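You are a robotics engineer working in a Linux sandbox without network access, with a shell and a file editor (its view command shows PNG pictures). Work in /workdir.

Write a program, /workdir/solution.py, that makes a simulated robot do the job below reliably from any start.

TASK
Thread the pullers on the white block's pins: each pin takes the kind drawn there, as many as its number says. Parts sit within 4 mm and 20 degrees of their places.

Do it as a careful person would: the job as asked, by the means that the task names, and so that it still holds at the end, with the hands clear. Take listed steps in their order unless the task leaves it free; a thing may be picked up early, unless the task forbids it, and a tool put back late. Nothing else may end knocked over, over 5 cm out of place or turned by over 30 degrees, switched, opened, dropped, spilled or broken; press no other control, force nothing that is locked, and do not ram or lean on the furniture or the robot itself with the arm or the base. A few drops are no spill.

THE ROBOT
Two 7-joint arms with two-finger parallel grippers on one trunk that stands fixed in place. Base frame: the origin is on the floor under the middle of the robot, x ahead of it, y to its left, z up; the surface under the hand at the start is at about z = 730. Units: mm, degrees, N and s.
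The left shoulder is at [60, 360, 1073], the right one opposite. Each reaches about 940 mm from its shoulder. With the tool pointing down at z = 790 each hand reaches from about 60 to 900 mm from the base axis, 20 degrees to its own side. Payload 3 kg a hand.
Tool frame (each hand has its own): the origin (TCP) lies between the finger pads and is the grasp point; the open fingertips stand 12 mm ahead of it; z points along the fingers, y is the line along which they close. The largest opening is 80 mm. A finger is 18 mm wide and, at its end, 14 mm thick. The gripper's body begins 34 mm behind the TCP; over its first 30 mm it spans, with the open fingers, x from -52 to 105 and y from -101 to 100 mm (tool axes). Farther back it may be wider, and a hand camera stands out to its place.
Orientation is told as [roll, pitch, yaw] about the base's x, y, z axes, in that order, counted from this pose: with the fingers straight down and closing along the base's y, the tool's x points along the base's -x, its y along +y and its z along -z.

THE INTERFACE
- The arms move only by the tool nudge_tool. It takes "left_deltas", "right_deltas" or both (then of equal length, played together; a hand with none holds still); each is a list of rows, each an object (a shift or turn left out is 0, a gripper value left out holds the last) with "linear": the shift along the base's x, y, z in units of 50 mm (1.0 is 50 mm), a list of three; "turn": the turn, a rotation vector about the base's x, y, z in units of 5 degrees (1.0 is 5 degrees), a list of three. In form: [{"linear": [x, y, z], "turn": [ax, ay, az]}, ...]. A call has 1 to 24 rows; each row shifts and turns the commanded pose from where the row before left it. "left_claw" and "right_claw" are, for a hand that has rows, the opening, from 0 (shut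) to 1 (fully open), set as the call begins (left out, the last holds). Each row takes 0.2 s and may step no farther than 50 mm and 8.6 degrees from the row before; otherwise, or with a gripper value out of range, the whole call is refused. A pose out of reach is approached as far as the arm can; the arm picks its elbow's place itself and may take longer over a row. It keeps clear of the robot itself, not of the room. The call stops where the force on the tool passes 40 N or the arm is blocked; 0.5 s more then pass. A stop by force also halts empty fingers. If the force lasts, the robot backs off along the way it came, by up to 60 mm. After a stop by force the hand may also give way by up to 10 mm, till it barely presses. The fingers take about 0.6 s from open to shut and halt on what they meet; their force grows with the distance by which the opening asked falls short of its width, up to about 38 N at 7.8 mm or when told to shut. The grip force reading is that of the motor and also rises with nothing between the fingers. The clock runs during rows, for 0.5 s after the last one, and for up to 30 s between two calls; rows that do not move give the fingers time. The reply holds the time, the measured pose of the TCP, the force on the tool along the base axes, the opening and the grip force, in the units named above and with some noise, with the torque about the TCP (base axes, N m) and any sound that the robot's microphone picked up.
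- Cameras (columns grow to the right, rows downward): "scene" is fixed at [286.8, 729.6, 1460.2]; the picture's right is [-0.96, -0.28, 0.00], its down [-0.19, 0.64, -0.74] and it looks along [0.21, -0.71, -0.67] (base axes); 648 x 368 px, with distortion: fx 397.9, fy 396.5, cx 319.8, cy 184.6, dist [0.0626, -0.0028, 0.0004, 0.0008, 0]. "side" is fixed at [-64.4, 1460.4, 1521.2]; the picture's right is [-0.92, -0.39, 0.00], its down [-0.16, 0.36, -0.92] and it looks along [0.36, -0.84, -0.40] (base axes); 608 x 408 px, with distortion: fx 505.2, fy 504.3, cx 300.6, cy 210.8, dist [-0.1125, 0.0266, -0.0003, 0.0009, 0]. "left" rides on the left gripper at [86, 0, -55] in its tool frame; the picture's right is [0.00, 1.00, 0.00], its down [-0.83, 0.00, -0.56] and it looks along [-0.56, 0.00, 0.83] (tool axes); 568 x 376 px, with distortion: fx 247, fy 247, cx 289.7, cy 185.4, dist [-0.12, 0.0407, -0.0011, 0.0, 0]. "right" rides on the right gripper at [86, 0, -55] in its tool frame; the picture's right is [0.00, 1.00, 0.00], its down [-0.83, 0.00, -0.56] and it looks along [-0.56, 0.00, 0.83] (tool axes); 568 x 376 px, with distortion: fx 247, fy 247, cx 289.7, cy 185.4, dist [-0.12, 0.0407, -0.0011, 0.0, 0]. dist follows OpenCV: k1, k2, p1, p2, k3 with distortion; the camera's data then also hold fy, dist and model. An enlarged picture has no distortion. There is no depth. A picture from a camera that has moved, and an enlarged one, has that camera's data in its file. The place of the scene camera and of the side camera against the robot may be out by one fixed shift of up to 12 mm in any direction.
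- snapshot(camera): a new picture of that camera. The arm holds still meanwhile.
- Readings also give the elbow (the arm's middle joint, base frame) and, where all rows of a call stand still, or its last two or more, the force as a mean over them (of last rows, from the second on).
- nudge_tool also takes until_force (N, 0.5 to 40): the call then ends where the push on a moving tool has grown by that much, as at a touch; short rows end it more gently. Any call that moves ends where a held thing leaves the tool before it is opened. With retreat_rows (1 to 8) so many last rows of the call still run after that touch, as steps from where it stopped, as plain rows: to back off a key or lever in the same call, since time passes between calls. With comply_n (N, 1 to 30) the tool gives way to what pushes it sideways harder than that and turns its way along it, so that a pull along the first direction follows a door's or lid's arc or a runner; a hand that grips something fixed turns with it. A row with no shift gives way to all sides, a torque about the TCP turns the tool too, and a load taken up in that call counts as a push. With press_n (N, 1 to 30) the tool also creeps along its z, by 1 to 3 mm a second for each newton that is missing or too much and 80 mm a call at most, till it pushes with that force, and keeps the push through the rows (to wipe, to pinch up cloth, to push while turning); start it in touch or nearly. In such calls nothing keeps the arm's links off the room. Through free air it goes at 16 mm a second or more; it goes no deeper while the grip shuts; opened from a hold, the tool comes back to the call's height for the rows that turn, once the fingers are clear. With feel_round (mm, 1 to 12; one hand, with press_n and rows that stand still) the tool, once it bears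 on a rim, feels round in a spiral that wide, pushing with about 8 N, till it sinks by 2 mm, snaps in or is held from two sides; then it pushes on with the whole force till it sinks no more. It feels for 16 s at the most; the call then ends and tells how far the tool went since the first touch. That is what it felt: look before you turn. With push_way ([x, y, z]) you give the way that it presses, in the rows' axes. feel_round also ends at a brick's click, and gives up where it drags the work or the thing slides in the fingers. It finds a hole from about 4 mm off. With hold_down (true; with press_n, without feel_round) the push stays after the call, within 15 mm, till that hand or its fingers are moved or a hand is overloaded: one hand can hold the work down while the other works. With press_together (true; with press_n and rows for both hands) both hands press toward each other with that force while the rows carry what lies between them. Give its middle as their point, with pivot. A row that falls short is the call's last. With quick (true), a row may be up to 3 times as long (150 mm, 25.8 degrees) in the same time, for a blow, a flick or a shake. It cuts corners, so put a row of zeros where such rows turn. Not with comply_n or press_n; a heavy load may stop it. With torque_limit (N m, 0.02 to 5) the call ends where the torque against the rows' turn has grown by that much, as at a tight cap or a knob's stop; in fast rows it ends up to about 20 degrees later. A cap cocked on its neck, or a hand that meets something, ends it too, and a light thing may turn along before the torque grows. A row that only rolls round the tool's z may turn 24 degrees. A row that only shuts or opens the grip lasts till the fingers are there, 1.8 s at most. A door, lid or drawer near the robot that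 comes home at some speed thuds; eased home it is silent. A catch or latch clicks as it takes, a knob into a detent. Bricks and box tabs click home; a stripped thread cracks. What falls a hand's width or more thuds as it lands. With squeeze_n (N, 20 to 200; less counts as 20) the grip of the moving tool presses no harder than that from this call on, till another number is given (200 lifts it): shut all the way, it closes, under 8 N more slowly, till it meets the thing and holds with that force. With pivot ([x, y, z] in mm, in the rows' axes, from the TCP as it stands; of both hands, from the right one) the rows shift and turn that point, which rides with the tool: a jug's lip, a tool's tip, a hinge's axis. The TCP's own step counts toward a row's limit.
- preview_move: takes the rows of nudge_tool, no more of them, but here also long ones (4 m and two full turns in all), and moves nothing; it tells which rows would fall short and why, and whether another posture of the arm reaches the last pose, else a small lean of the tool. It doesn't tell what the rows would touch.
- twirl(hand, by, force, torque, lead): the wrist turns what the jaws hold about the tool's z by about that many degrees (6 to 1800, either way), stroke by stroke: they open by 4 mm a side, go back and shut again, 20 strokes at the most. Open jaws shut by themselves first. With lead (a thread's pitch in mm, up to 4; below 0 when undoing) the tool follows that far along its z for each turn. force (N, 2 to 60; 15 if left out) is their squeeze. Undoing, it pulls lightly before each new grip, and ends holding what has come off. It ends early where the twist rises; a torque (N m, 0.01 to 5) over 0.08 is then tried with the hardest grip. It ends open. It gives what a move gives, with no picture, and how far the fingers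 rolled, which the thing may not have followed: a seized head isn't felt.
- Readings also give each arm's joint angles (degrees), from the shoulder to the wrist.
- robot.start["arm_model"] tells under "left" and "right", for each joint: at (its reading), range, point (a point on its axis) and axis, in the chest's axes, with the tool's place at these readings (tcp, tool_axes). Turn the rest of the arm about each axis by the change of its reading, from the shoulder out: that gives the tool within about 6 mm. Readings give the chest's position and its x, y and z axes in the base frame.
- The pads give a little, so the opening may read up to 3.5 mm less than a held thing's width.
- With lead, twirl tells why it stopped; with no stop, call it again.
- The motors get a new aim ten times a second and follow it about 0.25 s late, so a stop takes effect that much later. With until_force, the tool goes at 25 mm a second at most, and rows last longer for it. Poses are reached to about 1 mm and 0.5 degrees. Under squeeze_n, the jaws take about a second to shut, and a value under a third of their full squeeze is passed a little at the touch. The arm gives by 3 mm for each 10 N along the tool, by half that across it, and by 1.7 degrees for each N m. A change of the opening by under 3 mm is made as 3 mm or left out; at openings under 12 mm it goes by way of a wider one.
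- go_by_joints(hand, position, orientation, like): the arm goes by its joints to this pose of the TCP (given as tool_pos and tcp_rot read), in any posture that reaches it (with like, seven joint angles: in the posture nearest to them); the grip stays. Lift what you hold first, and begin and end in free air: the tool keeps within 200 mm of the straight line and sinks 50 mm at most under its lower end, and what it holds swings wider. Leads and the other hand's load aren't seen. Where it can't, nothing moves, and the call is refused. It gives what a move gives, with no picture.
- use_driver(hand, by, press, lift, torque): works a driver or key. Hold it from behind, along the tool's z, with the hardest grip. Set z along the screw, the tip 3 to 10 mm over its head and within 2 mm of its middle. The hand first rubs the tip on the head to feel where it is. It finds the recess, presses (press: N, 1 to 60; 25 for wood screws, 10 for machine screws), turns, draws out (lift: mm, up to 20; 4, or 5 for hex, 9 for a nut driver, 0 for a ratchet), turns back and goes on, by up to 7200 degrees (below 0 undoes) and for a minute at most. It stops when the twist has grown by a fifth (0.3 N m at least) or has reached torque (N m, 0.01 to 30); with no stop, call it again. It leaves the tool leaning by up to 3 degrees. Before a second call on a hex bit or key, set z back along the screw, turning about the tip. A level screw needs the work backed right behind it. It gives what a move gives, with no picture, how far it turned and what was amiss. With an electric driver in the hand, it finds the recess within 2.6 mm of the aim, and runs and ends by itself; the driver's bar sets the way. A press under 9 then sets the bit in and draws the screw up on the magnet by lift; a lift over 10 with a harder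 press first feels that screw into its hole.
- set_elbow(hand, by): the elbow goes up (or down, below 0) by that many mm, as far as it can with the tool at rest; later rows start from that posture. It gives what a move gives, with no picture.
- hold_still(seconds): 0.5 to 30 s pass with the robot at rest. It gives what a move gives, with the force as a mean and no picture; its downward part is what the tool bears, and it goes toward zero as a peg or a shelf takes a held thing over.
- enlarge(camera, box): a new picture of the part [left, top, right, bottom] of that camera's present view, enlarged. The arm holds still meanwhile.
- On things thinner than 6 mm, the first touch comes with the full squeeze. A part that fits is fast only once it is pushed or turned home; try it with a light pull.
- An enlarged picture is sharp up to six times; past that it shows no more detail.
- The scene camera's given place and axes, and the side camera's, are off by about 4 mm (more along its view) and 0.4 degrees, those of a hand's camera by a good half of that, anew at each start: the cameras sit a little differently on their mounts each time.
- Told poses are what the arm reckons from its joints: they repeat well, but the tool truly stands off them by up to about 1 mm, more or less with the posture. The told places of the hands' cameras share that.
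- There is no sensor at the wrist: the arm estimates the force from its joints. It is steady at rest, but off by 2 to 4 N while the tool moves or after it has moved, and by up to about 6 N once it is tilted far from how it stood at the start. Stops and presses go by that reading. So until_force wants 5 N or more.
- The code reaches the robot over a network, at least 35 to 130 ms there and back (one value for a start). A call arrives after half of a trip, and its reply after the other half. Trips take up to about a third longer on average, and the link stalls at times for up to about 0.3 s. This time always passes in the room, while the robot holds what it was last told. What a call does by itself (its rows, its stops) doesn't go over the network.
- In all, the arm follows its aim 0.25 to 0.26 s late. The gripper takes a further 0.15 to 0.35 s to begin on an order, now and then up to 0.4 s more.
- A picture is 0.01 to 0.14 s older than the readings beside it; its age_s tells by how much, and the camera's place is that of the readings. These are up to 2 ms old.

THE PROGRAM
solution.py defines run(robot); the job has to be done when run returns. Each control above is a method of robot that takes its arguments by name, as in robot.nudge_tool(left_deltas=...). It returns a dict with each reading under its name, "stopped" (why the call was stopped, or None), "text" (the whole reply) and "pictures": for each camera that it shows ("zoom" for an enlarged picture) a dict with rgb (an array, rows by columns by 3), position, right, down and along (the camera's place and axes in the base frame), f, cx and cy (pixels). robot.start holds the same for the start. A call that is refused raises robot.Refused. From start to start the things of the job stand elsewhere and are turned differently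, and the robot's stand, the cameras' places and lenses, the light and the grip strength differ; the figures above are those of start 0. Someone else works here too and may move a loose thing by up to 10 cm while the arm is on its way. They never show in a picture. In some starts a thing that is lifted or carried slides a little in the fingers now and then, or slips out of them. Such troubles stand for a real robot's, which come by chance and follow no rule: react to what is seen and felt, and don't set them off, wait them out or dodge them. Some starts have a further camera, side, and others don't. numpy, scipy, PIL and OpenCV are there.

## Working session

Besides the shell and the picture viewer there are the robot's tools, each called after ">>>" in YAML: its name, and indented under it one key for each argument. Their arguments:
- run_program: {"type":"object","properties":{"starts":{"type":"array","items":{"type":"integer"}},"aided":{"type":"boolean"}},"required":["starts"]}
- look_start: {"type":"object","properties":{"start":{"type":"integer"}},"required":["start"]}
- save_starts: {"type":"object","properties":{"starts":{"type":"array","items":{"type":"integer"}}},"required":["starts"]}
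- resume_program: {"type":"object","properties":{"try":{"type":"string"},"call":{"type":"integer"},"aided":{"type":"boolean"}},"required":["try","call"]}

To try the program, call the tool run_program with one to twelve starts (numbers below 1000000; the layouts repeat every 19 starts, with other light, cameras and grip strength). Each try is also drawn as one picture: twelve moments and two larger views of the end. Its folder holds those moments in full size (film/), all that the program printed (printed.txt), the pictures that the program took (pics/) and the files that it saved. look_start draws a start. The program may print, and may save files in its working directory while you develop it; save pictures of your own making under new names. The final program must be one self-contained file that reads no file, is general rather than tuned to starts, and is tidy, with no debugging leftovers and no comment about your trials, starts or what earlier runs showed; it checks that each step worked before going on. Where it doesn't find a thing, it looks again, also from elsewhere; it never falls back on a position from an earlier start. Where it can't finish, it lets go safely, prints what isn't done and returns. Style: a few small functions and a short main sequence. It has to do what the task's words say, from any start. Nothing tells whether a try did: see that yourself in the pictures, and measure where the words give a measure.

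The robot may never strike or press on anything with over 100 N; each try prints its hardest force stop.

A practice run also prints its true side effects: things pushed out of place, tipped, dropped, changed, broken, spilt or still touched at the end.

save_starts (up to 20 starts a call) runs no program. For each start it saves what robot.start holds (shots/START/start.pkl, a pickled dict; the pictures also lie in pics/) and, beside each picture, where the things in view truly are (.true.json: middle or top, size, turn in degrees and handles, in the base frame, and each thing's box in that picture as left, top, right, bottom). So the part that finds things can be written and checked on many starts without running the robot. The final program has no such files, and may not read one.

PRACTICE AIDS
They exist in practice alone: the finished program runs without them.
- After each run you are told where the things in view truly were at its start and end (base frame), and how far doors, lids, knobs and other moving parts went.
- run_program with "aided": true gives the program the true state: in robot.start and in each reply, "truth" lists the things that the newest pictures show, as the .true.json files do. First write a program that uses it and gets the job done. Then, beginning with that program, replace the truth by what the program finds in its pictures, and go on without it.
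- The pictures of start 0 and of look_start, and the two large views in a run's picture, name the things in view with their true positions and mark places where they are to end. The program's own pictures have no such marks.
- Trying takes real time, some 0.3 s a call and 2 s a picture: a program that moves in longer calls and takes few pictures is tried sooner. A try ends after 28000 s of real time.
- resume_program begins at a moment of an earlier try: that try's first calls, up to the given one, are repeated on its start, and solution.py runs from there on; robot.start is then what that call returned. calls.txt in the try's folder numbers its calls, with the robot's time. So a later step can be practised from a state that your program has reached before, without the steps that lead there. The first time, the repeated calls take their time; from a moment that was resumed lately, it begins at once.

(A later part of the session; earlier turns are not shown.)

>>> run_program:
  starts: [217,218,220,224,213,214,215,219,222,226,212,210]
  aided: true

```text
start 217: the program ran to its end; ended at 1381 s after 933 calls; force stops 0; side effects: none; picture: runs/020_start217/film.png
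truly, at the start (base frame, mm): ribbed bag puller middle [753.0, 19.0, 732.0], turned 83.0 degrees; ribbed bag puller middle [457.0, 32.0, 741.0], turned -178.0 degrees; ribbed bag puller middle [493.0, -467.0, 737.0], turned 77.0 degrees; ribbed bag puller middle [427.0, 172.0, 745.0], turned 164.0 degrees; ribbed bag puller middle [685.0, -424.0, 745.0], turned 9.0 degrees; ribbed bag puller middle [741.0, -312.0, 732.0], turned -109.0 degrees; ribbed bag puller middle [690.0, 294.0, 745.0], turned -172.0 degrees; ribbed bag puller middle [638.0, -377.0, 745.0], turned 0.0 degrees; teardrop bag puller middle [534.0, 229.0, 745.0], turned -55.0 degrees; teardrop bag puller middle [541.0, -419.0, 745.0], turned 174.0 degrees; teardrop bag puller middle [727.0, -163.0, 738.0], turned -96.0 degrees; teardrop bag puller middle [548.0, 326.0, 745.0], turned -137.0 degrees; teardrop bag puller middle [428.0, 122.0, 741.0], turned 74.0 degrees; teardrop bag puller middle [398.0, 36.0, 741.0], turned -93.0 degrees; long bag puller middle [677.0, -279.0, 745.0], turned 82.0 degrees; long bag puller middle [482.0, -371.0, 745.0], turned 84.0 degrees
truly, at the end (base frame, mm): ribbed bag puller middle [532.0, 70.0, 796.0], turned -90.0 degrees; ribbed bag puller middle [533.0, 69.0, 786.0], turned -91.0 degrees; ribbed bag puller middle [532.0, -115.0, 796.0], turned -90.0 degrees; ribbed bag puller middle [533.0, 69.0, 791.0], turned -89.0 degrees; ribbed bag puller middle [532.0, -114.0, 791.0], turned -90.0 degrees; ribbed bag puller middle [532.0, -22.0, 786.0], turned -90.0 degrees; ribbed bag puller middle [532.0, -22.0, 791.0], turned -90.0 degrees; ribbed bag puller middle [532.0, -115.0, 786.0], turned -90.0 degrees; teardrop bag puller middle [591.0, 70.0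, 791.0], turned -90.0 degrees; teardrop bag puller middle [590.0, -114.0, 796.0], turned -91.0 degrees; teardrop bag puller middle [591.0, -114.0, 791.0], turned -91.0 degrees; teardrop bag puller middle [590.0, 69.0, 786.0], turned -89.0 degrees; teardrop bag puller middle [590.0, -23.0, 786.0], turned -91.0 degrees; teardrop bag puller middle [590.0, -115.0, 786.0], turned -92.0 degrees; long bag puller middle [648.0, -30.0, 786.0], turned -90.0 degrees; long bag puller middle [648.0, -122.0, 786.0], turned -90.0 degrees

start 218: the program ran to its end; ended at 1215 s after 800 calls; force stops 0; side effects: none; picture: runs/020_start218/film.png
truly, at the start (base frame, mm): ribbed bag puller middle [791.0, 95.0, 745.0], turned 153.0 degrees; ribbed bag puller middle [523.0, 156.0, 745.0], turned 116.0 degrees; ribbed bag puller middle [524.0, -443.0, 745.0], turned -132.0 degrees; ribbed bag puller middle [554.0, 312.0, 738.0], turned 139.0 degrees; ribbed bag puller middle [519.0, -385.0, 745.0], turned 116.0 degrees; ribbed bag puller middle [728.0, -462.0, 745.0], turned -53.0 degrees; ribbed bag puller middle [789.0, 150.0, 745.0], turned -157.0 degrees; ribbed bag puller middle [840.0, -335.0, 732.0], turned -120.0 degrees; teardrop bag puller middle [502.0, -57.0, 741.0], turned -121.0 degrees; teardrop bag puller middle [583.0, -400.0, 745.0], turned 84.0 degrees; teardrop bag puller middle [849.0, -456.0, 732.0], turned -15.0 degrees; teardrop bag puller middle [473.0, 261.0, 732.0], turned -78.0 degrees; teardrop bag puller middle [474.0, -140.0, 738.0], turned 39.0 degrees; teardrop bag puller middle [515.0, 18.0, 741.0], turned 164.0 degrees; long bag puller middle [777.0, -379.0, 745.0], turned 82.0 degrees; long bag puller middle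 [582.0, -471.0, 745.0], turned 84.0 degrees
truly, at the end (base frame, mm): ribbed bag puller middle [633.0, -32.0, 786.0], turned -89.0 degrees; ribbed bag puller middle [631.0, -123.0, 791.0], turned -90.0 degrees; ribbed bag puller middle [632.0, -216.0, 791.0], turned -90.0 degrees; ribbed bag puller middle [633.0, -32.0, 796.0], turned -89.0 degrees; ribbed bag puller middle [632.0, -215.0, 796.0], turned -91.0 degrees; ribbed bag puller middle [632.0, -216.0, 786.0], turned -91.0 degrees; ribbed bag puller middle [633.0, -31.0, 791.0], turned -89.0 degrees; ribbed bag puller middle [632.0, -124.0, 786.0], turned -91.0 degrees; teardrop bag puller middle [690.0, -215.0, 791.0], turned -89.0 degrees; teardrop bag puller middle [690.0, -215.0, 796.0], turned -90.0 degrees; teardrop bag puller middle [691.0, -123.0, 786.0], turned -91.0 degrees; teardrop bag puller middle [691.0, -31.0, 786.0], turned -90.0 degrees; teardrop bag puller middle [691.0, -31.0, 791.0], turned -91.0 degrees; teardrop bag puller middle [690.0, -215.0, 786.0], turned -90.0 degrees; long bag puller middle [748.0, -130.0, 786.0], turned -91.0 degrees; long bag puller middle [749.0, -222.0, 786.0], turned -90.0 degrees

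start 220: the program ran to its end; ended at 1230 s after 831 calls; force stops 1, the hardest at 40 N; side effects: none; picture: runs/020_start220/film.png
truly, at the start (base frame, mm): ribbed bag puller middle [843.0, 178.0, 732.0], turned -157.0 degrees; ribbed bag puller middle [626.0, 128.0, 745.0], turned 14.0 degrees; ribbed bag puller middle [619.0, -454.0, 745.0], turned -18.0 degrees; ribbed bag puller middle [577.0, 290.0, 745.0], turned 110.0 degrees; ribbed bag puller middle [762.0, -515.0, 732.0], turned 27.0 degrees; ribbed bag puller middle [832.0, -314.0, 732.0], turned 80.0 degrees; ribbed bag puller middle [762.0, 299.0, 745.0], turned -168.0 degrees; ribbed bag puller middle [712.0, -364.0, 745.0], turned -16.0 degrees; teardrop bag puller middle [497.0, -98.0, 741.0], turned -164.0 degrees; teardrop bag puller middle [488.0, -421.0, 745.0], turned 90.0 degrees; teardrop bag puller middle [833.0, -193.0, 732.0], turned 151.0 degrees; teardrop bag puller middle [543.0, 356.0, 739.0], turned 7.0 degrees; teardrop bag puller middle [626.0, 248.0, 745.0], turned 77.0 degrees; teardrop bag puller middle [512.0, 64.0, 741.0], turned 11.0 degrees; long bag puller middle [757.0, -329.0, 745.0], turned 82.0 degrees; long bag puller middle [562.0, -421.0, 745.0], turned 84.0 degrees
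truly, at the end (base frame, mm): ribbed bag puller middle [611.0, 18.0, 791.0], turned -94.0 degrees; ribbed bag puller middle [612.0, 19.0, 786.0], turned -90.0 degrees; ribbed bag puller middle [613.0, -165.0, 786.0], turned -90.0 degrees; ribbed bag puller middle [612.0, 19.0, 796.0], turned -90.0 degrees; ribbed bag puller middle [613.0, -165.0, 791.0], turned -91.0 degrees; ribbed bag puller middle [612.0, -74.0, 786.0], turned -90.0 degrees; ribbed bag puller middle [613.0, -73.0, 791.0], turned -89.0 degrees; ribbed bag puller middle [613.0, -165.0, 796.0], turned -90.0 degrees; teardrop bag puller middle [671.0, -163.0, 786.0], turned -90.0 degrees; teardrop bag puller middle [670.0, -164.0, 796.0], turned -90.0 degrees; teardrop bag puller middle [670.0, -163.0, 791.0], turned -90.0 degrees; teardrop bag puller middle [670.0, 19.0, 791.0], turned -92.0 degrees; teardrop bag puller middle [670.0, 19.0, 786.0], turned -92.0 degrees; teardrop bag puller middle [670.0, -73.0, 786.0], turned -90.0 degrees; long bag puller middle [728.0, -80.0, 786.0], turned -89.0 degrees; long bag puller middle [729.0, -171.0, 786.0], turned -90.0 degrees

start 224: the program ran to its end; ended at 1388 s after 906 calls; force stops 2, the hardest at 40 N; side effects: none; picture: runs/020_start224/film.png
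truly, at the start (base frame, mm): ribbed bag puller middle [880.0, 368.0, 732.0], turned -113.0 degrees; ribbed bag puller middle [542.0, 151.0, 741.0], turned 32.0 degrees; ribbed bag puller middle [555.0, -55.0, 741.0], turned 47.0 degrees; ribbed bag puller middle [527.0, 252.0, 745.0], turned -139.0 degrees; ribbed bag puller middle [483.0, -130.0, 739.0], turned 114.0 degrees; ribbed bag puller middle [857.0, -344.0, 732.0], turned -129.0 degrees; ribbed bag puller middle [827.0, 112.0, 740.0], turned -51.0 degrees; ribbed bag puller middle [788.0, -361.0, 745.0], turned 179.0 degrees; teardrop bag puller middle [583.0, 384.0, 745.0], turned 49.0 degrees; teardrop bag puller middle [571.0, -199.0, 745.0], turned -97.0 degrees; teardrop bag puller middle [856.0, -201.0, 732.0], turned -169.0 degrees; teardrop bag puller middle [539.0, 72.0, 741.0], turned -55.0 degrees; teardrop bag puller middle [478.0, 404.0, 732.0], turned 99.0 degrees; teardrop bag puller middle [646.0, 296.0, 745.0], turned -167.0 degrees; long bag puller middle [777.0, -229.0, 745.0], turned 82.0 degrees; long bag puller middle [582.0, -321.0, 745.0], turned 84.0 degrees
truly, at the end (base frame, mm): ribbed bag puller middle [632.0, 27.0, 791.0], turned -90.0 degrees; ribbed bag puller middle [632.0, 121.0, 786.0], turned -89.0 degrees; ribbed bag puller middle [631.0, 28.0, 786.0], turned -90.0 degrees; ribbed bag puller middle [631.0, 120.0, 791.0], turned -90.0 degrees; ribbed bag puller middle [632.0, -64.0, 796.0], turned -90.0 degrees; ribbed bag puller middle [632.0, -64.0, 791.0], turned -90.0 degrees; ribbed bag puller middle [632.0, 120.0, 796.0], turned -90.0 degrees; ribbed bag puller middle [632.0, -64.0, 786.0], turned -90.0 degrees; teardrop bag puller middle [691.0, 120.0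, 786.0], turned -89.0 degrees; teardrop bag puller middle [691.0, -64.0, 791.0], turned -91.0 degrees; teardrop bag puller middle [690.0, -63.0, 796.0], turned -91.0 degrees; teardrop bag puller middle [690.0, -64.0, 786.0], turned -92.0 degrees; teardrop bag puller middle [689.0, 29.0, 786.0], turned -90.0 degrees; teardrop bag puller middle [690.0, 120.0, 791.0], turned -88.0 degrees; long bag puller middle [748.0, 112.0, 786.0], turned -90.0 degrees; long bag puller middle [747.0, -72.0, 786.0], turned -91.0 degrees

start 213: the program ran to its end; ended at 1141 s after 754 calls; force stops 2, the hardest at 40 N; side effects: none; picture: runs/020_start213/film.png
truly, at the start (base frame, mm): ribbed bag puller middle [861.0, 332.0, 732.0], turned 74.0 degrees; ribbed bag puller middle [428.0, 107.0, 738.0], turned -41.0 degrees; ribbed bag puller middle [629.0, -271.0, 745.0], turned -98.0 degrees; ribbed bag puller middle [521.0, 419.0, 745.0], turned 59.0 degrees; ribbed bag puller middle [575.0, -295.0, 745.0], turned -43.0 degrees; ribbed bag puller middle [788.0, -235.0, 737.0], turned -49.0 degrees; ribbed bag puller middle [730.0, 405.0, 745.0], turned 145.0 degrees; ribbed bag puller middle [796.0, -304.0, 732.0], turned 15.0 degrees; teardrop bag puller middle [648.0, 306.0, 745.0], turned -177.0 degrees; teardrop bag puller middle [485.0, -79.0, 741.0], turned -15.0 degrees; teardrop bag puller middle [698.0, -307.0, 745.0], turned -148.0 degrees; teardrop bag puller middle [424.0, 174.0, 737.0], turned -47.0 degrees; teardrop bag puller middle [503.0, 115.0, 741.0], turned 142.0 degrees; teardrop bag puller middle [579.0, 324.0, 745.0], turned -73.0 degrees; long bag puller middle [727.0, -179.0, 745.0], turned 82.0 degrees; long bag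 puller middle [532.0, -271.0, 745.0], turned 84.0 degrees
truly, at the end (base frame, mm): ribbed bag puller middle [582.0, 170.0, 786.0], turned -89.0 degrees; ribbed bag puller middle [583.0, 169.0, 791.0], turned -89.0 degrees; ribbed bag puller middle [582.0, -14.0, 791.0], turned -90.0 degrees; ribbed bag puller middle [583.0, 76.0, 791.0], turned -90.0 degrees; ribbed bag puller middle [582.0, -15.0, 786.0], turned -90.0 degrees; ribbed bag puller middle [583.0, 77.0, 786.0], turned -90.0 degrees; ribbed bag puller middle [583.0, 170.0, 796.0], turned -89.0 degrees; ribbed bag puller middle [582.0, -16.0, 796.0], turned -90.0 degrees; teardrop bag puller middle [641.0, 169.0, 791.0], turned -90.0 degrees; teardrop bag puller middle [641.0, -15.0, 791.0], turned -90.0 degrees; teardrop bag puller middle [641.0, -15.0, 796.0], turned -90.0 degrees; teardrop bag puller middle [641.0, 77.0, 786.0], turned -91.0 degrees; teardrop bag puller middle [641.0, -15.0, 786.0], turned -90.0 degrees; teardrop bag puller middle [640.0, 169.0, 786.0], turned -90.0 degrees; long bag puller middle [698.0, 69.0, 786.0], turned -90.0 degrees; long bag puller middle [699.0, -22.0, 786.0], turned -90.0 degrees

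start 214: the program ran to its end; ended at 1046 s after 703 calls; force stops 0; side effects: none; picture: runs/020_start214/film.png
truly, at the start (base frame, mm): ribbed bag puller middle [648.0, 228.0, 745.0], turned 69.0 degrees; ribbed bag puller middle [601.0, 141.0, 741.0], turned -1.0 degrees; ribbed bag puller middle [509.0, 277.0, 745.0], turned -164.0 degrees; ribbed bag puller middle [557.0, -387.0, 745.0], turned -84.0 degrees; ribbed bag puller middle [741.0, -324.0, 737.0], turned 11.0 degrees; ribbed bag puller middle [691.0, 309.0, 745.0], turned -137.0 degrees; ribbed bag puller middle [734.0, -149.0, 738.0], turned -1.0 degrees; teardrop bag puller middle [426.0, 258.0, 745.0], turned -128.0 degrees; teardrop bag puller middle [429.0, -286.0, 745.0], turned -115.0 degrees; teardrop bag puller middle [628.0, -371.0, 745.0], turned -97.0 degrees; teardrop bag puller middle [409.0, -6.0, 741.0], turned -131.0 degrees; teardrop bag puller middle [527.0, 222.0, 745.0], turned -49.0 degrees; teardrop bag puller middle [394.0, 66.0, 741.0], turned -83.0 degrees; long bag puller middle [677.0, -279.0, 745.0], turned 82.0 degrees; long bag puller middle [482.0, -371.0, 745.0], turned 84.0 degrees; long bag puller middle [433.0, 321.0, 745.0], turned 90.0 degrees
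truly, at the end (base frame, mm): ribbed bag puller middle [532.0, 69.0, 786.0], turned -91.0 degrees; ribbed bag puller middle [532.0, 69.0, 791.0], turned -90.0 degrees; ribbed bag puller middle [532.0, -24.0, 786.0], turned -91.0 degrees; ribbed bag puller middle [532.0, 69.0, 796.0], turned -90.0 degrees; ribbed bag puller middle [533.0, -116.0, 786.0], turned -90.0 degrees; ribbed bag puller middle [532.0, -115.0, 791.0], turned -90.0 degrees; ribbed bag puller middle [531.0, -24.0, 791.0], turned -91.0 degrees; ribbed bag puller middle [532.0, -115.0, 796.0], turned -91.0 degrees; teardrop bag puller middle [590.0, 70.0, 786.0], turned -90.0 degrees; teardrop bag puller middle [591.0, -114.0, 791.0], turned -90.0 degrees; teardrop bag puller middle [590.0, -115.0, 796.0], turned -91.0 degrees; teardrop bag puller middle [591.0, -114.0, 786.0], turned -89.0 degrees; teardrop bag puller middle [589.0, 69.0, 791.0], turned -90.0 degrees; teardrop bag puller middle [590.0, -23.0, 786.0], turned -91.0 degrees; long bag puller middle [648.0, -29.0, 786.0], turned -90.0 degrees; long bag puller middle [648.0, -122.0, 786.0], turned -89.0 degrees

start 215: the program ran to its end; ended at 1307 s after 872 calls; force stops 0; side effects: none; picture: runs/020_start215/film.png
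truly, at the start (base frame, mm): ribbed bag puller middle [450.0, 107.0, 741.0], turned 136.0 degrees; ribbed bag puller middle [439.0, -364.0, 745.0], turned -47.0 degrees; ribbed bag puller middle [437.0, 194.0, 741.0], turned 17.0 degrees; ribbed bag puller middle [532.0, -357.0, 745.0], turned 64.0 degrees; ribbed bag puller middle [736.0, -170.0, 732.0], turned 104.0 degrees; ribbed bag puller middle [671.0, 328.0, 745.0], turned -65.0 degrees; ribbed bag puller middle [628.0, -229.0, 745.0], turned -87.0 degrees; teardrop bag puller middle [515.0, 300.0, 745.0], turned -177.0 degrees; teardrop bag puller middle [380.0, -244.0, 738.0], turned 98.0 degrees; teardrop bag puller middle [626.0, -300.0, 745.0], turned -33.0 degrees; teardrop bag puller middle [511.0, 232.0, 745.0], turned 67.0 degrees; teardrop bag puller middle [606.0, 465.0, 738.0], turned 72.0 degrees; teardrop bag puller middle [585.0, 290.0, 745.0], turned 9.0 degrees; long bag puller middle [677.0, -229.0, 745.0], turned 82.0 degrees; long bag puller middle [482.0, -321.0, 745.0], turned 84.0 degrees; long bag puller middle [433.0, 371.0, 745.0], turned 90.0 degrees
truly, at the end (base frame, mm): ribbed bag puller middle [532.0, 120.0, 791.0], turned -90.0 degrees; ribbed bag puller middle [531.0, 119.0, 786.0], turned -95.0 degrees; ribbed bag puller middle [532.0, -64.0, 791.0], turned -90.0 degrees; ribbed bag puller middle [532.0, 27.0, 791.0], turned -90.0 degrees; ribbed bag puller middle [532.0, -65.0, 786.0], turned -90.0 degrees; ribbed bag puller middle [531.0, 28.0, 786.0], turned -90.0 degrees; ribbed bag puller middle [532.0, 120.0, 796.0], turned -89.0 degrees; ribbed bag puller middle [531.0, -64.0, 796.0], turned -90.0 degrees; teardrop bag puller middle [591.0, 119.0, 791.0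], turned -91.0 degrees; teardrop bag puller middle [591.0, -65.0, 791.0], turned -91.0 degrees; teardrop bag puller middle [591.0, -63.0, 796.0], turned -91.0 degrees; teardrop bag puller middle [591.0, -65.0, 786.0], turned -92.0 degrees; teardrop bag puller middle [591.0, 120.0, 786.0], turned -91.0 degrees; teardrop bag puller middle [590.0, 28.0, 786.0], turned -90.0 degrees; long bag puller middle [648.0, 20.0, 786.0], turned -90.0 degrees; long bag puller middle [648.0, -72.0, 786.0], turned -90.0 degrees

start 219: the program ran to its end; ended at 1605 s after 1026 calls; force stops 1, the hardest at 40 N; side effects: none; picture: runs/020_start219/film.png
truly, at the start (base frame, mm): ribbed bag puller middle [741.0, 138.0, 745.0], turned 104.0 degrees; ribbed bag puller middle [548.0, 153.0, 745.0], turned -131.0 degrees; ribbed bag puller middle [426.0, -370.0, 732.0], turned -91.0 degrees; ribbed bag puller middle [597.0, 315.0, 745.0], turned -162.0 degrees; ribbed bag puller middle [520.0, -297.0, 745.0], turned -98.0 degrees; ribbed bag puller middle [714.0, -414.0, 745.0], turned -97.0 degrees; ribbed bag puller middle [790.0, 182.0, 737.0], turned -10.0 degrees; ribbed bag puller middle [785.0, -62.0, 738.0], turned -133.0 degrees; teardrop bag puller middle [501.0, -11.0, 741.0], turned -146.0 degrees; teardrop bag puller middle [477.0, -201.0, 741.0], turned -3.0 degrees; teardrop bag puller middle [777.0, -177.0, 740.0], turned 56.0 degrees; teardrop bag puller middle [607.0, 234.0, 745.0], turned 165.0 degrees; teardrop bag puller middle [500.0, -122.0, 741.0], turned -148.0 degrees; teardrop bag puller middle [421.0, -13.0, 732.0], turned -68.0 degrees; long bag puller middle [727.0, -329.0, 745.0], turned 82.0 degrees; long bag puller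 middle [532.0, -421.0, 745.0], turned 84.0 degrees
truly, at the end (base frame, mm): ribbed bag puller middle [582.0, 18.0, 786.0], turned -90.0 degrees; ribbed bag puller middle [583.0, 18.0, 791.0], turned -89.0 degrees; ribbed bag puller middle [582.0, -165.0, 791.0], turned -90.0 degrees; ribbed bag puller middle [583.0, -74.0, 791.0], turned -89.0 degrees; ribbed bag puller middle [583.0, -164.0, 796.0], turned -89.0 degrees; ribbed bag puller middle [582.0, -165.0, 786.0], turned -90.0 degrees; ribbed bag puller middle [582.0, 19.0, 796.0], turned -90.0 degrees; ribbed bag puller middle [583.0, -73.0, 786.0], turned -90.0 degrees; teardrop bag puller middle [640.0, -72.0, 786.0], turned -90.0 degrees; teardrop bag puller middle [640.0, -165.0, 786.0], turned -91.0 degrees; teardrop bag puller middle [640.0, -164.0, 796.0], turned -91.0 degrees; teardrop bag puller middle [640.0, 19.0, 786.0], turned -91.0 degrees; teardrop bag puller middle [640.0, -165.0, 791.0], turned -90.0 degrees; teardrop bag puller middle [641.0, 20.0, 791.0], turned -90.0 degrees; long bag puller middle [699.0, -80.0, 791.0], turned -90.0 degrees; long bag puller middle [698.0, -172.0, 786.0], turned -90.0 degrees

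start 222: the program ran to its end; ended at 1090 s after 712 calls; force stops 0; side effects: none; picture: runs/020_start222/film.png
truly, at the start (base frame, mm): ribbed bag puller middle [786.0, 297.0, 732.0], turned 179.0 degrees; ribbed bag puller middle [450.0, 270.0, 745.0], turned 126.0 degrees; ribbed bag puller middle [580.0, -304.0, 745.0], turned -101.0 degrees; ribbed bag puller middle [524.0, 233.0, 745.0], turned 19.0 degrees; ribbed bag puller middle [529.0, -309.0, 745.0], turned 172.0 degrees; ribbed bag puller middle [749.0, -262.0, 732.0], turned -96.0 degrees; ribbed bag puller middle [733.0, 406.0, 732.0], turned -94.0 degrees; ribbed bag puller middle [710.0, 100.0, 741.0], turned -99.0 degrees; teardrop bag puller middle [416.0, 32.0, 741.0], turned -142.0 degrees; teardrop bag puller middle [445.0, -67.0, 741.0], turned -56.0 degrees; teardrop bag puller middle [628.0, -321.0, 745.0], turned -97.0 degrees; teardrop bag puller middle [516.0, 303.0, 745.0], turned 30.0 degrees; teardrop bag puller middle [519.0, 355.0, 745.0], turned 86.0 degrees; teardrop bag puller middle [401.0, 148.0, 741.0], turned 42.0 degrees; long bag puller middle [677.0, -229.0, 745.0], turned 82.0 degrees; long bag puller middle [482.0, -321.0, 745.0], turned 84.0 degrees
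truly, at the end (base frame, mm): ribbed bag puller middle [533.0, 119.0, 791.0], turned -90.0 degrees; ribbed bag puller middle [532.0, 28.0, 791.0], turned -90.0 degrees; ribbed bag puller middle [531.0, -64.0, 791.0], turned -91.0 degrees; ribbed bag puller middle [532.0, 27.0, 786.0], turned -90.0 degrees; ribbed bag puller middle [532.0, -64.0, 786.0], turned -91.0 degrees; ribbed bag puller middle [532.0, -64.0, 796.0], turned -91.0 degrees; ribbed bag puller middle [533.0, 119.0, 796.0], turned -90.0 degrees; ribbed bag puller middle [533.0, 118.0, 786.0], turned -90.0 degrees; teardrop bag puller middle [590.0, -65.0, 786.0], turned -89.0 degrees; teardrop bag puller middle [590.0, -63.0, 791.0], turned -90.0 degrees; teardrop bag puller middle [590.0, -63.0, 796.0], turned -89.0 degrees; teardrop bag puller middle [589.0, 120.0, 791.0], turned -90.0 degrees; teardrop bag puller middle [590.0, 120.0, 786.0], turned -90.0 degrees; teardrop bag puller middle [590.0, 27.0, 786.0], turned -90.0 degrees; long bag puller middle [648.0, 22.0, 786.0], turned -90.0 degrees; long bag puller middle [649.0, -70.0, 786.0], turned -89.0 degrees

start 226: the program ran to its end; ended at 1363 s after 898 calls; force stops 2, the hardest at 40 N; side effects: none; picture: runs/020_start226/film.png
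truly, at the start (base frame, mm): ribbed bag puller middle [687.0, 284.0, 745.0], turned -71.0 degrees; ribbed bag puller middle [483.0, 467.0, 732.0], turned -150.0 degrees; ribbed bag puller middle [461.0, -23.0, 741.0], turned 113.0 degrees; ribbed bag puller middle [672.0, 457.0, 737.0], turned -180.0 degrees; ribbed bag puller middle [536.0, -414.0, 738.0], turned -72.0 degrees; ribbed bag puller middle [695.0, -359.0, 745.0], turned 89.0 degrees; ribbed bag puller middle [814.0, 264.0, 732.0], turned 109.0 degrees; ribbed bag puller middle [735.0, -122.0, 732.0], turned 106.0 degrees; teardrop bag puller middle [452.0, 182.0, 741.0], turned -87.0 degrees; teardrop bag puller middle [376.0, 26.0, 732.0], turned 85.0 degrees; teardrop bag puller middle [624.0, -210.0, 745.0], turned -53.0 degrees; teardrop bag puller middle [562.0, 414.0, 745.0], turned 80.0 degrees; teardrop bag puller middle [412.0, 125.0, 741.0], turned -2.0 degrees; teardrop bag puller middle [546.0, 228.0, 745.0], turned -160.0 degrees; long bag puller middle [677.0, -229.0, 745.0], turned 82.0 degrees; long bag puller middle [482.0, -321.0, 745.0], turned 84.0 degrees
truly, at the end (base frame, mm): ribbed bag puller middle [533.0, 120.0, 791.0], turned -90.0 degrees; ribbed bag puller middle [532.0, 27.0, 791.0], turned -89.0 degrees; ribbed bag puller middle [532.0, 26.0, 786.0], turned -91.0 degrees; ribbed bag puller middle [533.0, 120.0, 796.0], turned -91.0 degrees; ribbed bag puller middle [532.0, -65.0, 791.0], turned -90.0 degrees; ribbed bag puller middle [532.0, -65.0, 786.0], turned -90.0 degrees; ribbed bag puller middle [533.0, 119.0, 786.0], turned -90.0 degrees; ribbed bag puller middle [533.0, -66.0, 796.0], turned -90.0 degrees; teardrop bag puller middle [591.0, 27.0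, 786.0], turned -90.0 degrees; teardrop bag puller middle [592.0, -64.0, 791.0], turned -91.0 degrees; teardrop bag puller middle [591.0, -64.0, 796.0], turned -91.0 degrees; teardrop bag puller middle [591.0, 119.0, 786.0], turned -89.0 degrees; teardrop bag puller middle [592.0, -64.0, 786.0], turned -91.0 degrees; teardrop bag puller middle [591.0, 119.0, 791.0], turned -90.0 degrees; long bag puller middle [649.0, 20.0, 791.0], turned -91.0 degrees; long bag puller middle [649.0, -72.0, 786.0], turned -90.0 degrees

start 212: the program ran to its end; ended at 1352 s after 889 calls; force stops 1, the hardest at 40 N; side effects: none; picture: runs/020_start212/film.png
truly, at the start (base frame, mm): ribbed bag puller middle [790.0, 239.0, 732.0], turned -102.0 degrees; ribbed bag puller middle [518.0, 219.0, 745.0], turned -173.0 degrees; ribbed bag puller middle [486.0, -301.0, 745.0], turned -151.0 degrees; ribbed bag puller middle [529.0, 294.0, 745.0], turned -9.0 degrees; ribbed bag puller middle [487.0, -390.0, 745.0], turned -177.0 degrees; ribbed bag puller middle [727.0, -421.0, 745.0], turned 90.0 degrees; ribbed bag puller middle [785.0, 152.0, 738.0], turned 48.0 degrees; ribbed bag puller middle [781.0, -150.0, 738.0], turned -72.0 degrees; teardrop bag puller middle [528.0, 173.0, 745.0], turned 102.0 degrees; teardrop bag puller middle [510.0, -138.0, 741.0], turned 125.0 degrees; teardrop bag puller middle [686.0, -392.0, 745.0], turned -130.0 degrees; teardrop bag puller middle [585.0, 141.0, 745.0], turned -117.0 degrees; teardrop bag puller middle [473.0, 4.0, 741.0], turned 81.0 degrees; teardrop bag puller middle [466.0, 148.0, 745.0], turned 21.0 degrees; long bag puller middle [727.0, -329.0, 745.0], turned 82.0 degrees; long bag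 puller middle [532.0, -421.0, 745.0], turned 84.0 degrees
truly, at the end (base frame, mm): ribbed bag puller middle [583.0, 20.0, 796.0], turned -90.0 degrees; ribbed bag puller middle [583.0, 20.0, 791.0], turned -90.0 degrees; ribbed bag puller middle [582.0, -164.0, 796.0], turned -90.0 degrees; ribbed bag puller middle [582.0, -72.0, 786.0], turned -90.0 degrees; ribbed bag puller middle [583.0, -164.0, 791.0], turned -90.0 degrees; ribbed bag puller middle [582.0, -164.0, 786.0], turned -91.0 degrees; ribbed bag puller middle [582.0, 20.0, 786.0], turned -89.0 degrees; ribbed bag puller middle [582.0, -72.0, 791.0], turned -91.0 degrees; teardrop bag puller middle [640.0, 20.0, 786.0], turned -90.0 degrees; teardrop bag puller middle [640.0, -163.0, 791.0], turned -90.0 degrees; teardrop bag puller middle [640.0, -164.0, 796.0], turned -90.0 degrees; teardrop bag puller middle [641.0, 19.0, 791.0], turned -90.0 degrees; teardrop bag puller middle [640.0, -164.0, 786.0], turned -91.0 degrees; teardrop bag puller middle [640.0, -73.0, 786.0], turned -90.0 degrees; long bag puller middle [699.0, -79.0, 786.0], turned -90.0 degrees; long bag puller middle [699.0, -170.0, 786.0], turned -91.0 degrees

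start 210: the program ran to its end; ended at 1356 s after 871 calls; force stops 1, the hardest at 40 N; side effects: none; picture: runs/020_start210/film.png
truly, at the start (base frame, mm): ribbed bag puller middle [811.0, 184.0, 732.0], turned 56.0 degrees; ribbed bag puller middle [385.0, -58.0, 741.0], turned -44.0 degrees; ribbed bag puller middle [537.0, -497.0, 745.0], turned 91.0 degrees; ribbed bag puller middle [455.0, 130.0, 745.0], turned 128.0 degrees; ribbed bag puller middle [432.0, -362.0, 745.0], turned 144.0 degrees; ribbed bag puller middle [664.0, -294.0, 741.0], turned 175.0 degrees; ribbed bag puller middle [737.0, 179.0, 732.0], turned -162.0 degrees; ribbed bag puller middle [663.0, -200.0, 741.0], turned 110.0 degrees; teardrop bag puller middle [374.0, 78.0, 745.0], turned 4.0 degrees; teardrop bag puller middle [367.0, -514.0, 745.0], turned 161.0 degrees; teardrop bag puller middle [708.0, -376.0, 732.0], turned 150.0 degrees; teardrop bag puller middle [527.0, 167.0, 745.0], turned 131.0 degrees; teardrop bag puller middle [455.0, 312.0, 732.0], turned 1.0 degrees; teardrop bag puller middle [396.0, -177.0, 741.0], turned -110.0 degrees; long bag puller middle [627.0, -379.0, 745.0], turned 82.0 degrees; long bag puller middle [432.0, -471.0, 745.0], turned 84.0 degrees
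truly, at the end (base frame, mm): ribbed bag puller middle [483.0, -31.0, 791.0], turned -89.0 degrees; ribbed bag puller middle [483.0, -122.0, 791.0], turned -90.0 degrees; ribbed bag puller middle [481.0, -214.0, 786.0], turned -90.0 degrees; ribbed bag puller middle [483.0, -31.0, 786.0], turned -89.0 degrees; ribbed bag puller middle [482.0, -214.0, 791.0], turned -90.0 degrees; ribbed bag puller middle [482.0, -214.0, 796.0], turned -90.0 degrees; ribbed bag puller middle [483.0, -31.0, 796.0], turned -89.0 degrees; ribbed bag puller middle [482.0, -121.0, 786.0], turned -90.0 degrees; teardrop bag puller middle [541.0, -30.0, 791.0], turned -90.0 degrees; teardrop bag puller middle [540.0, -122.0, 786.0], turned -90.0 degrees; teardrop bag puller middle [541.0, -213.0, 796.0], turned -89.0 degrees; teardrop bag puller middle [540.0, -213.0, 786.0], turned -89.0 degrees; teardrop bag puller middle [541.0, -31.0, 786.0], turned -90.0 degrees; teardrop bag puller middle [541.0, -214.0, 791.0], turned -89.0 degrees; long bag puller middle [599.0, -129.0, 786.0], turned -90.0 degrees; long bag puller middle [598.0, -221.0, 786.0], turned -91.0 degrees
```

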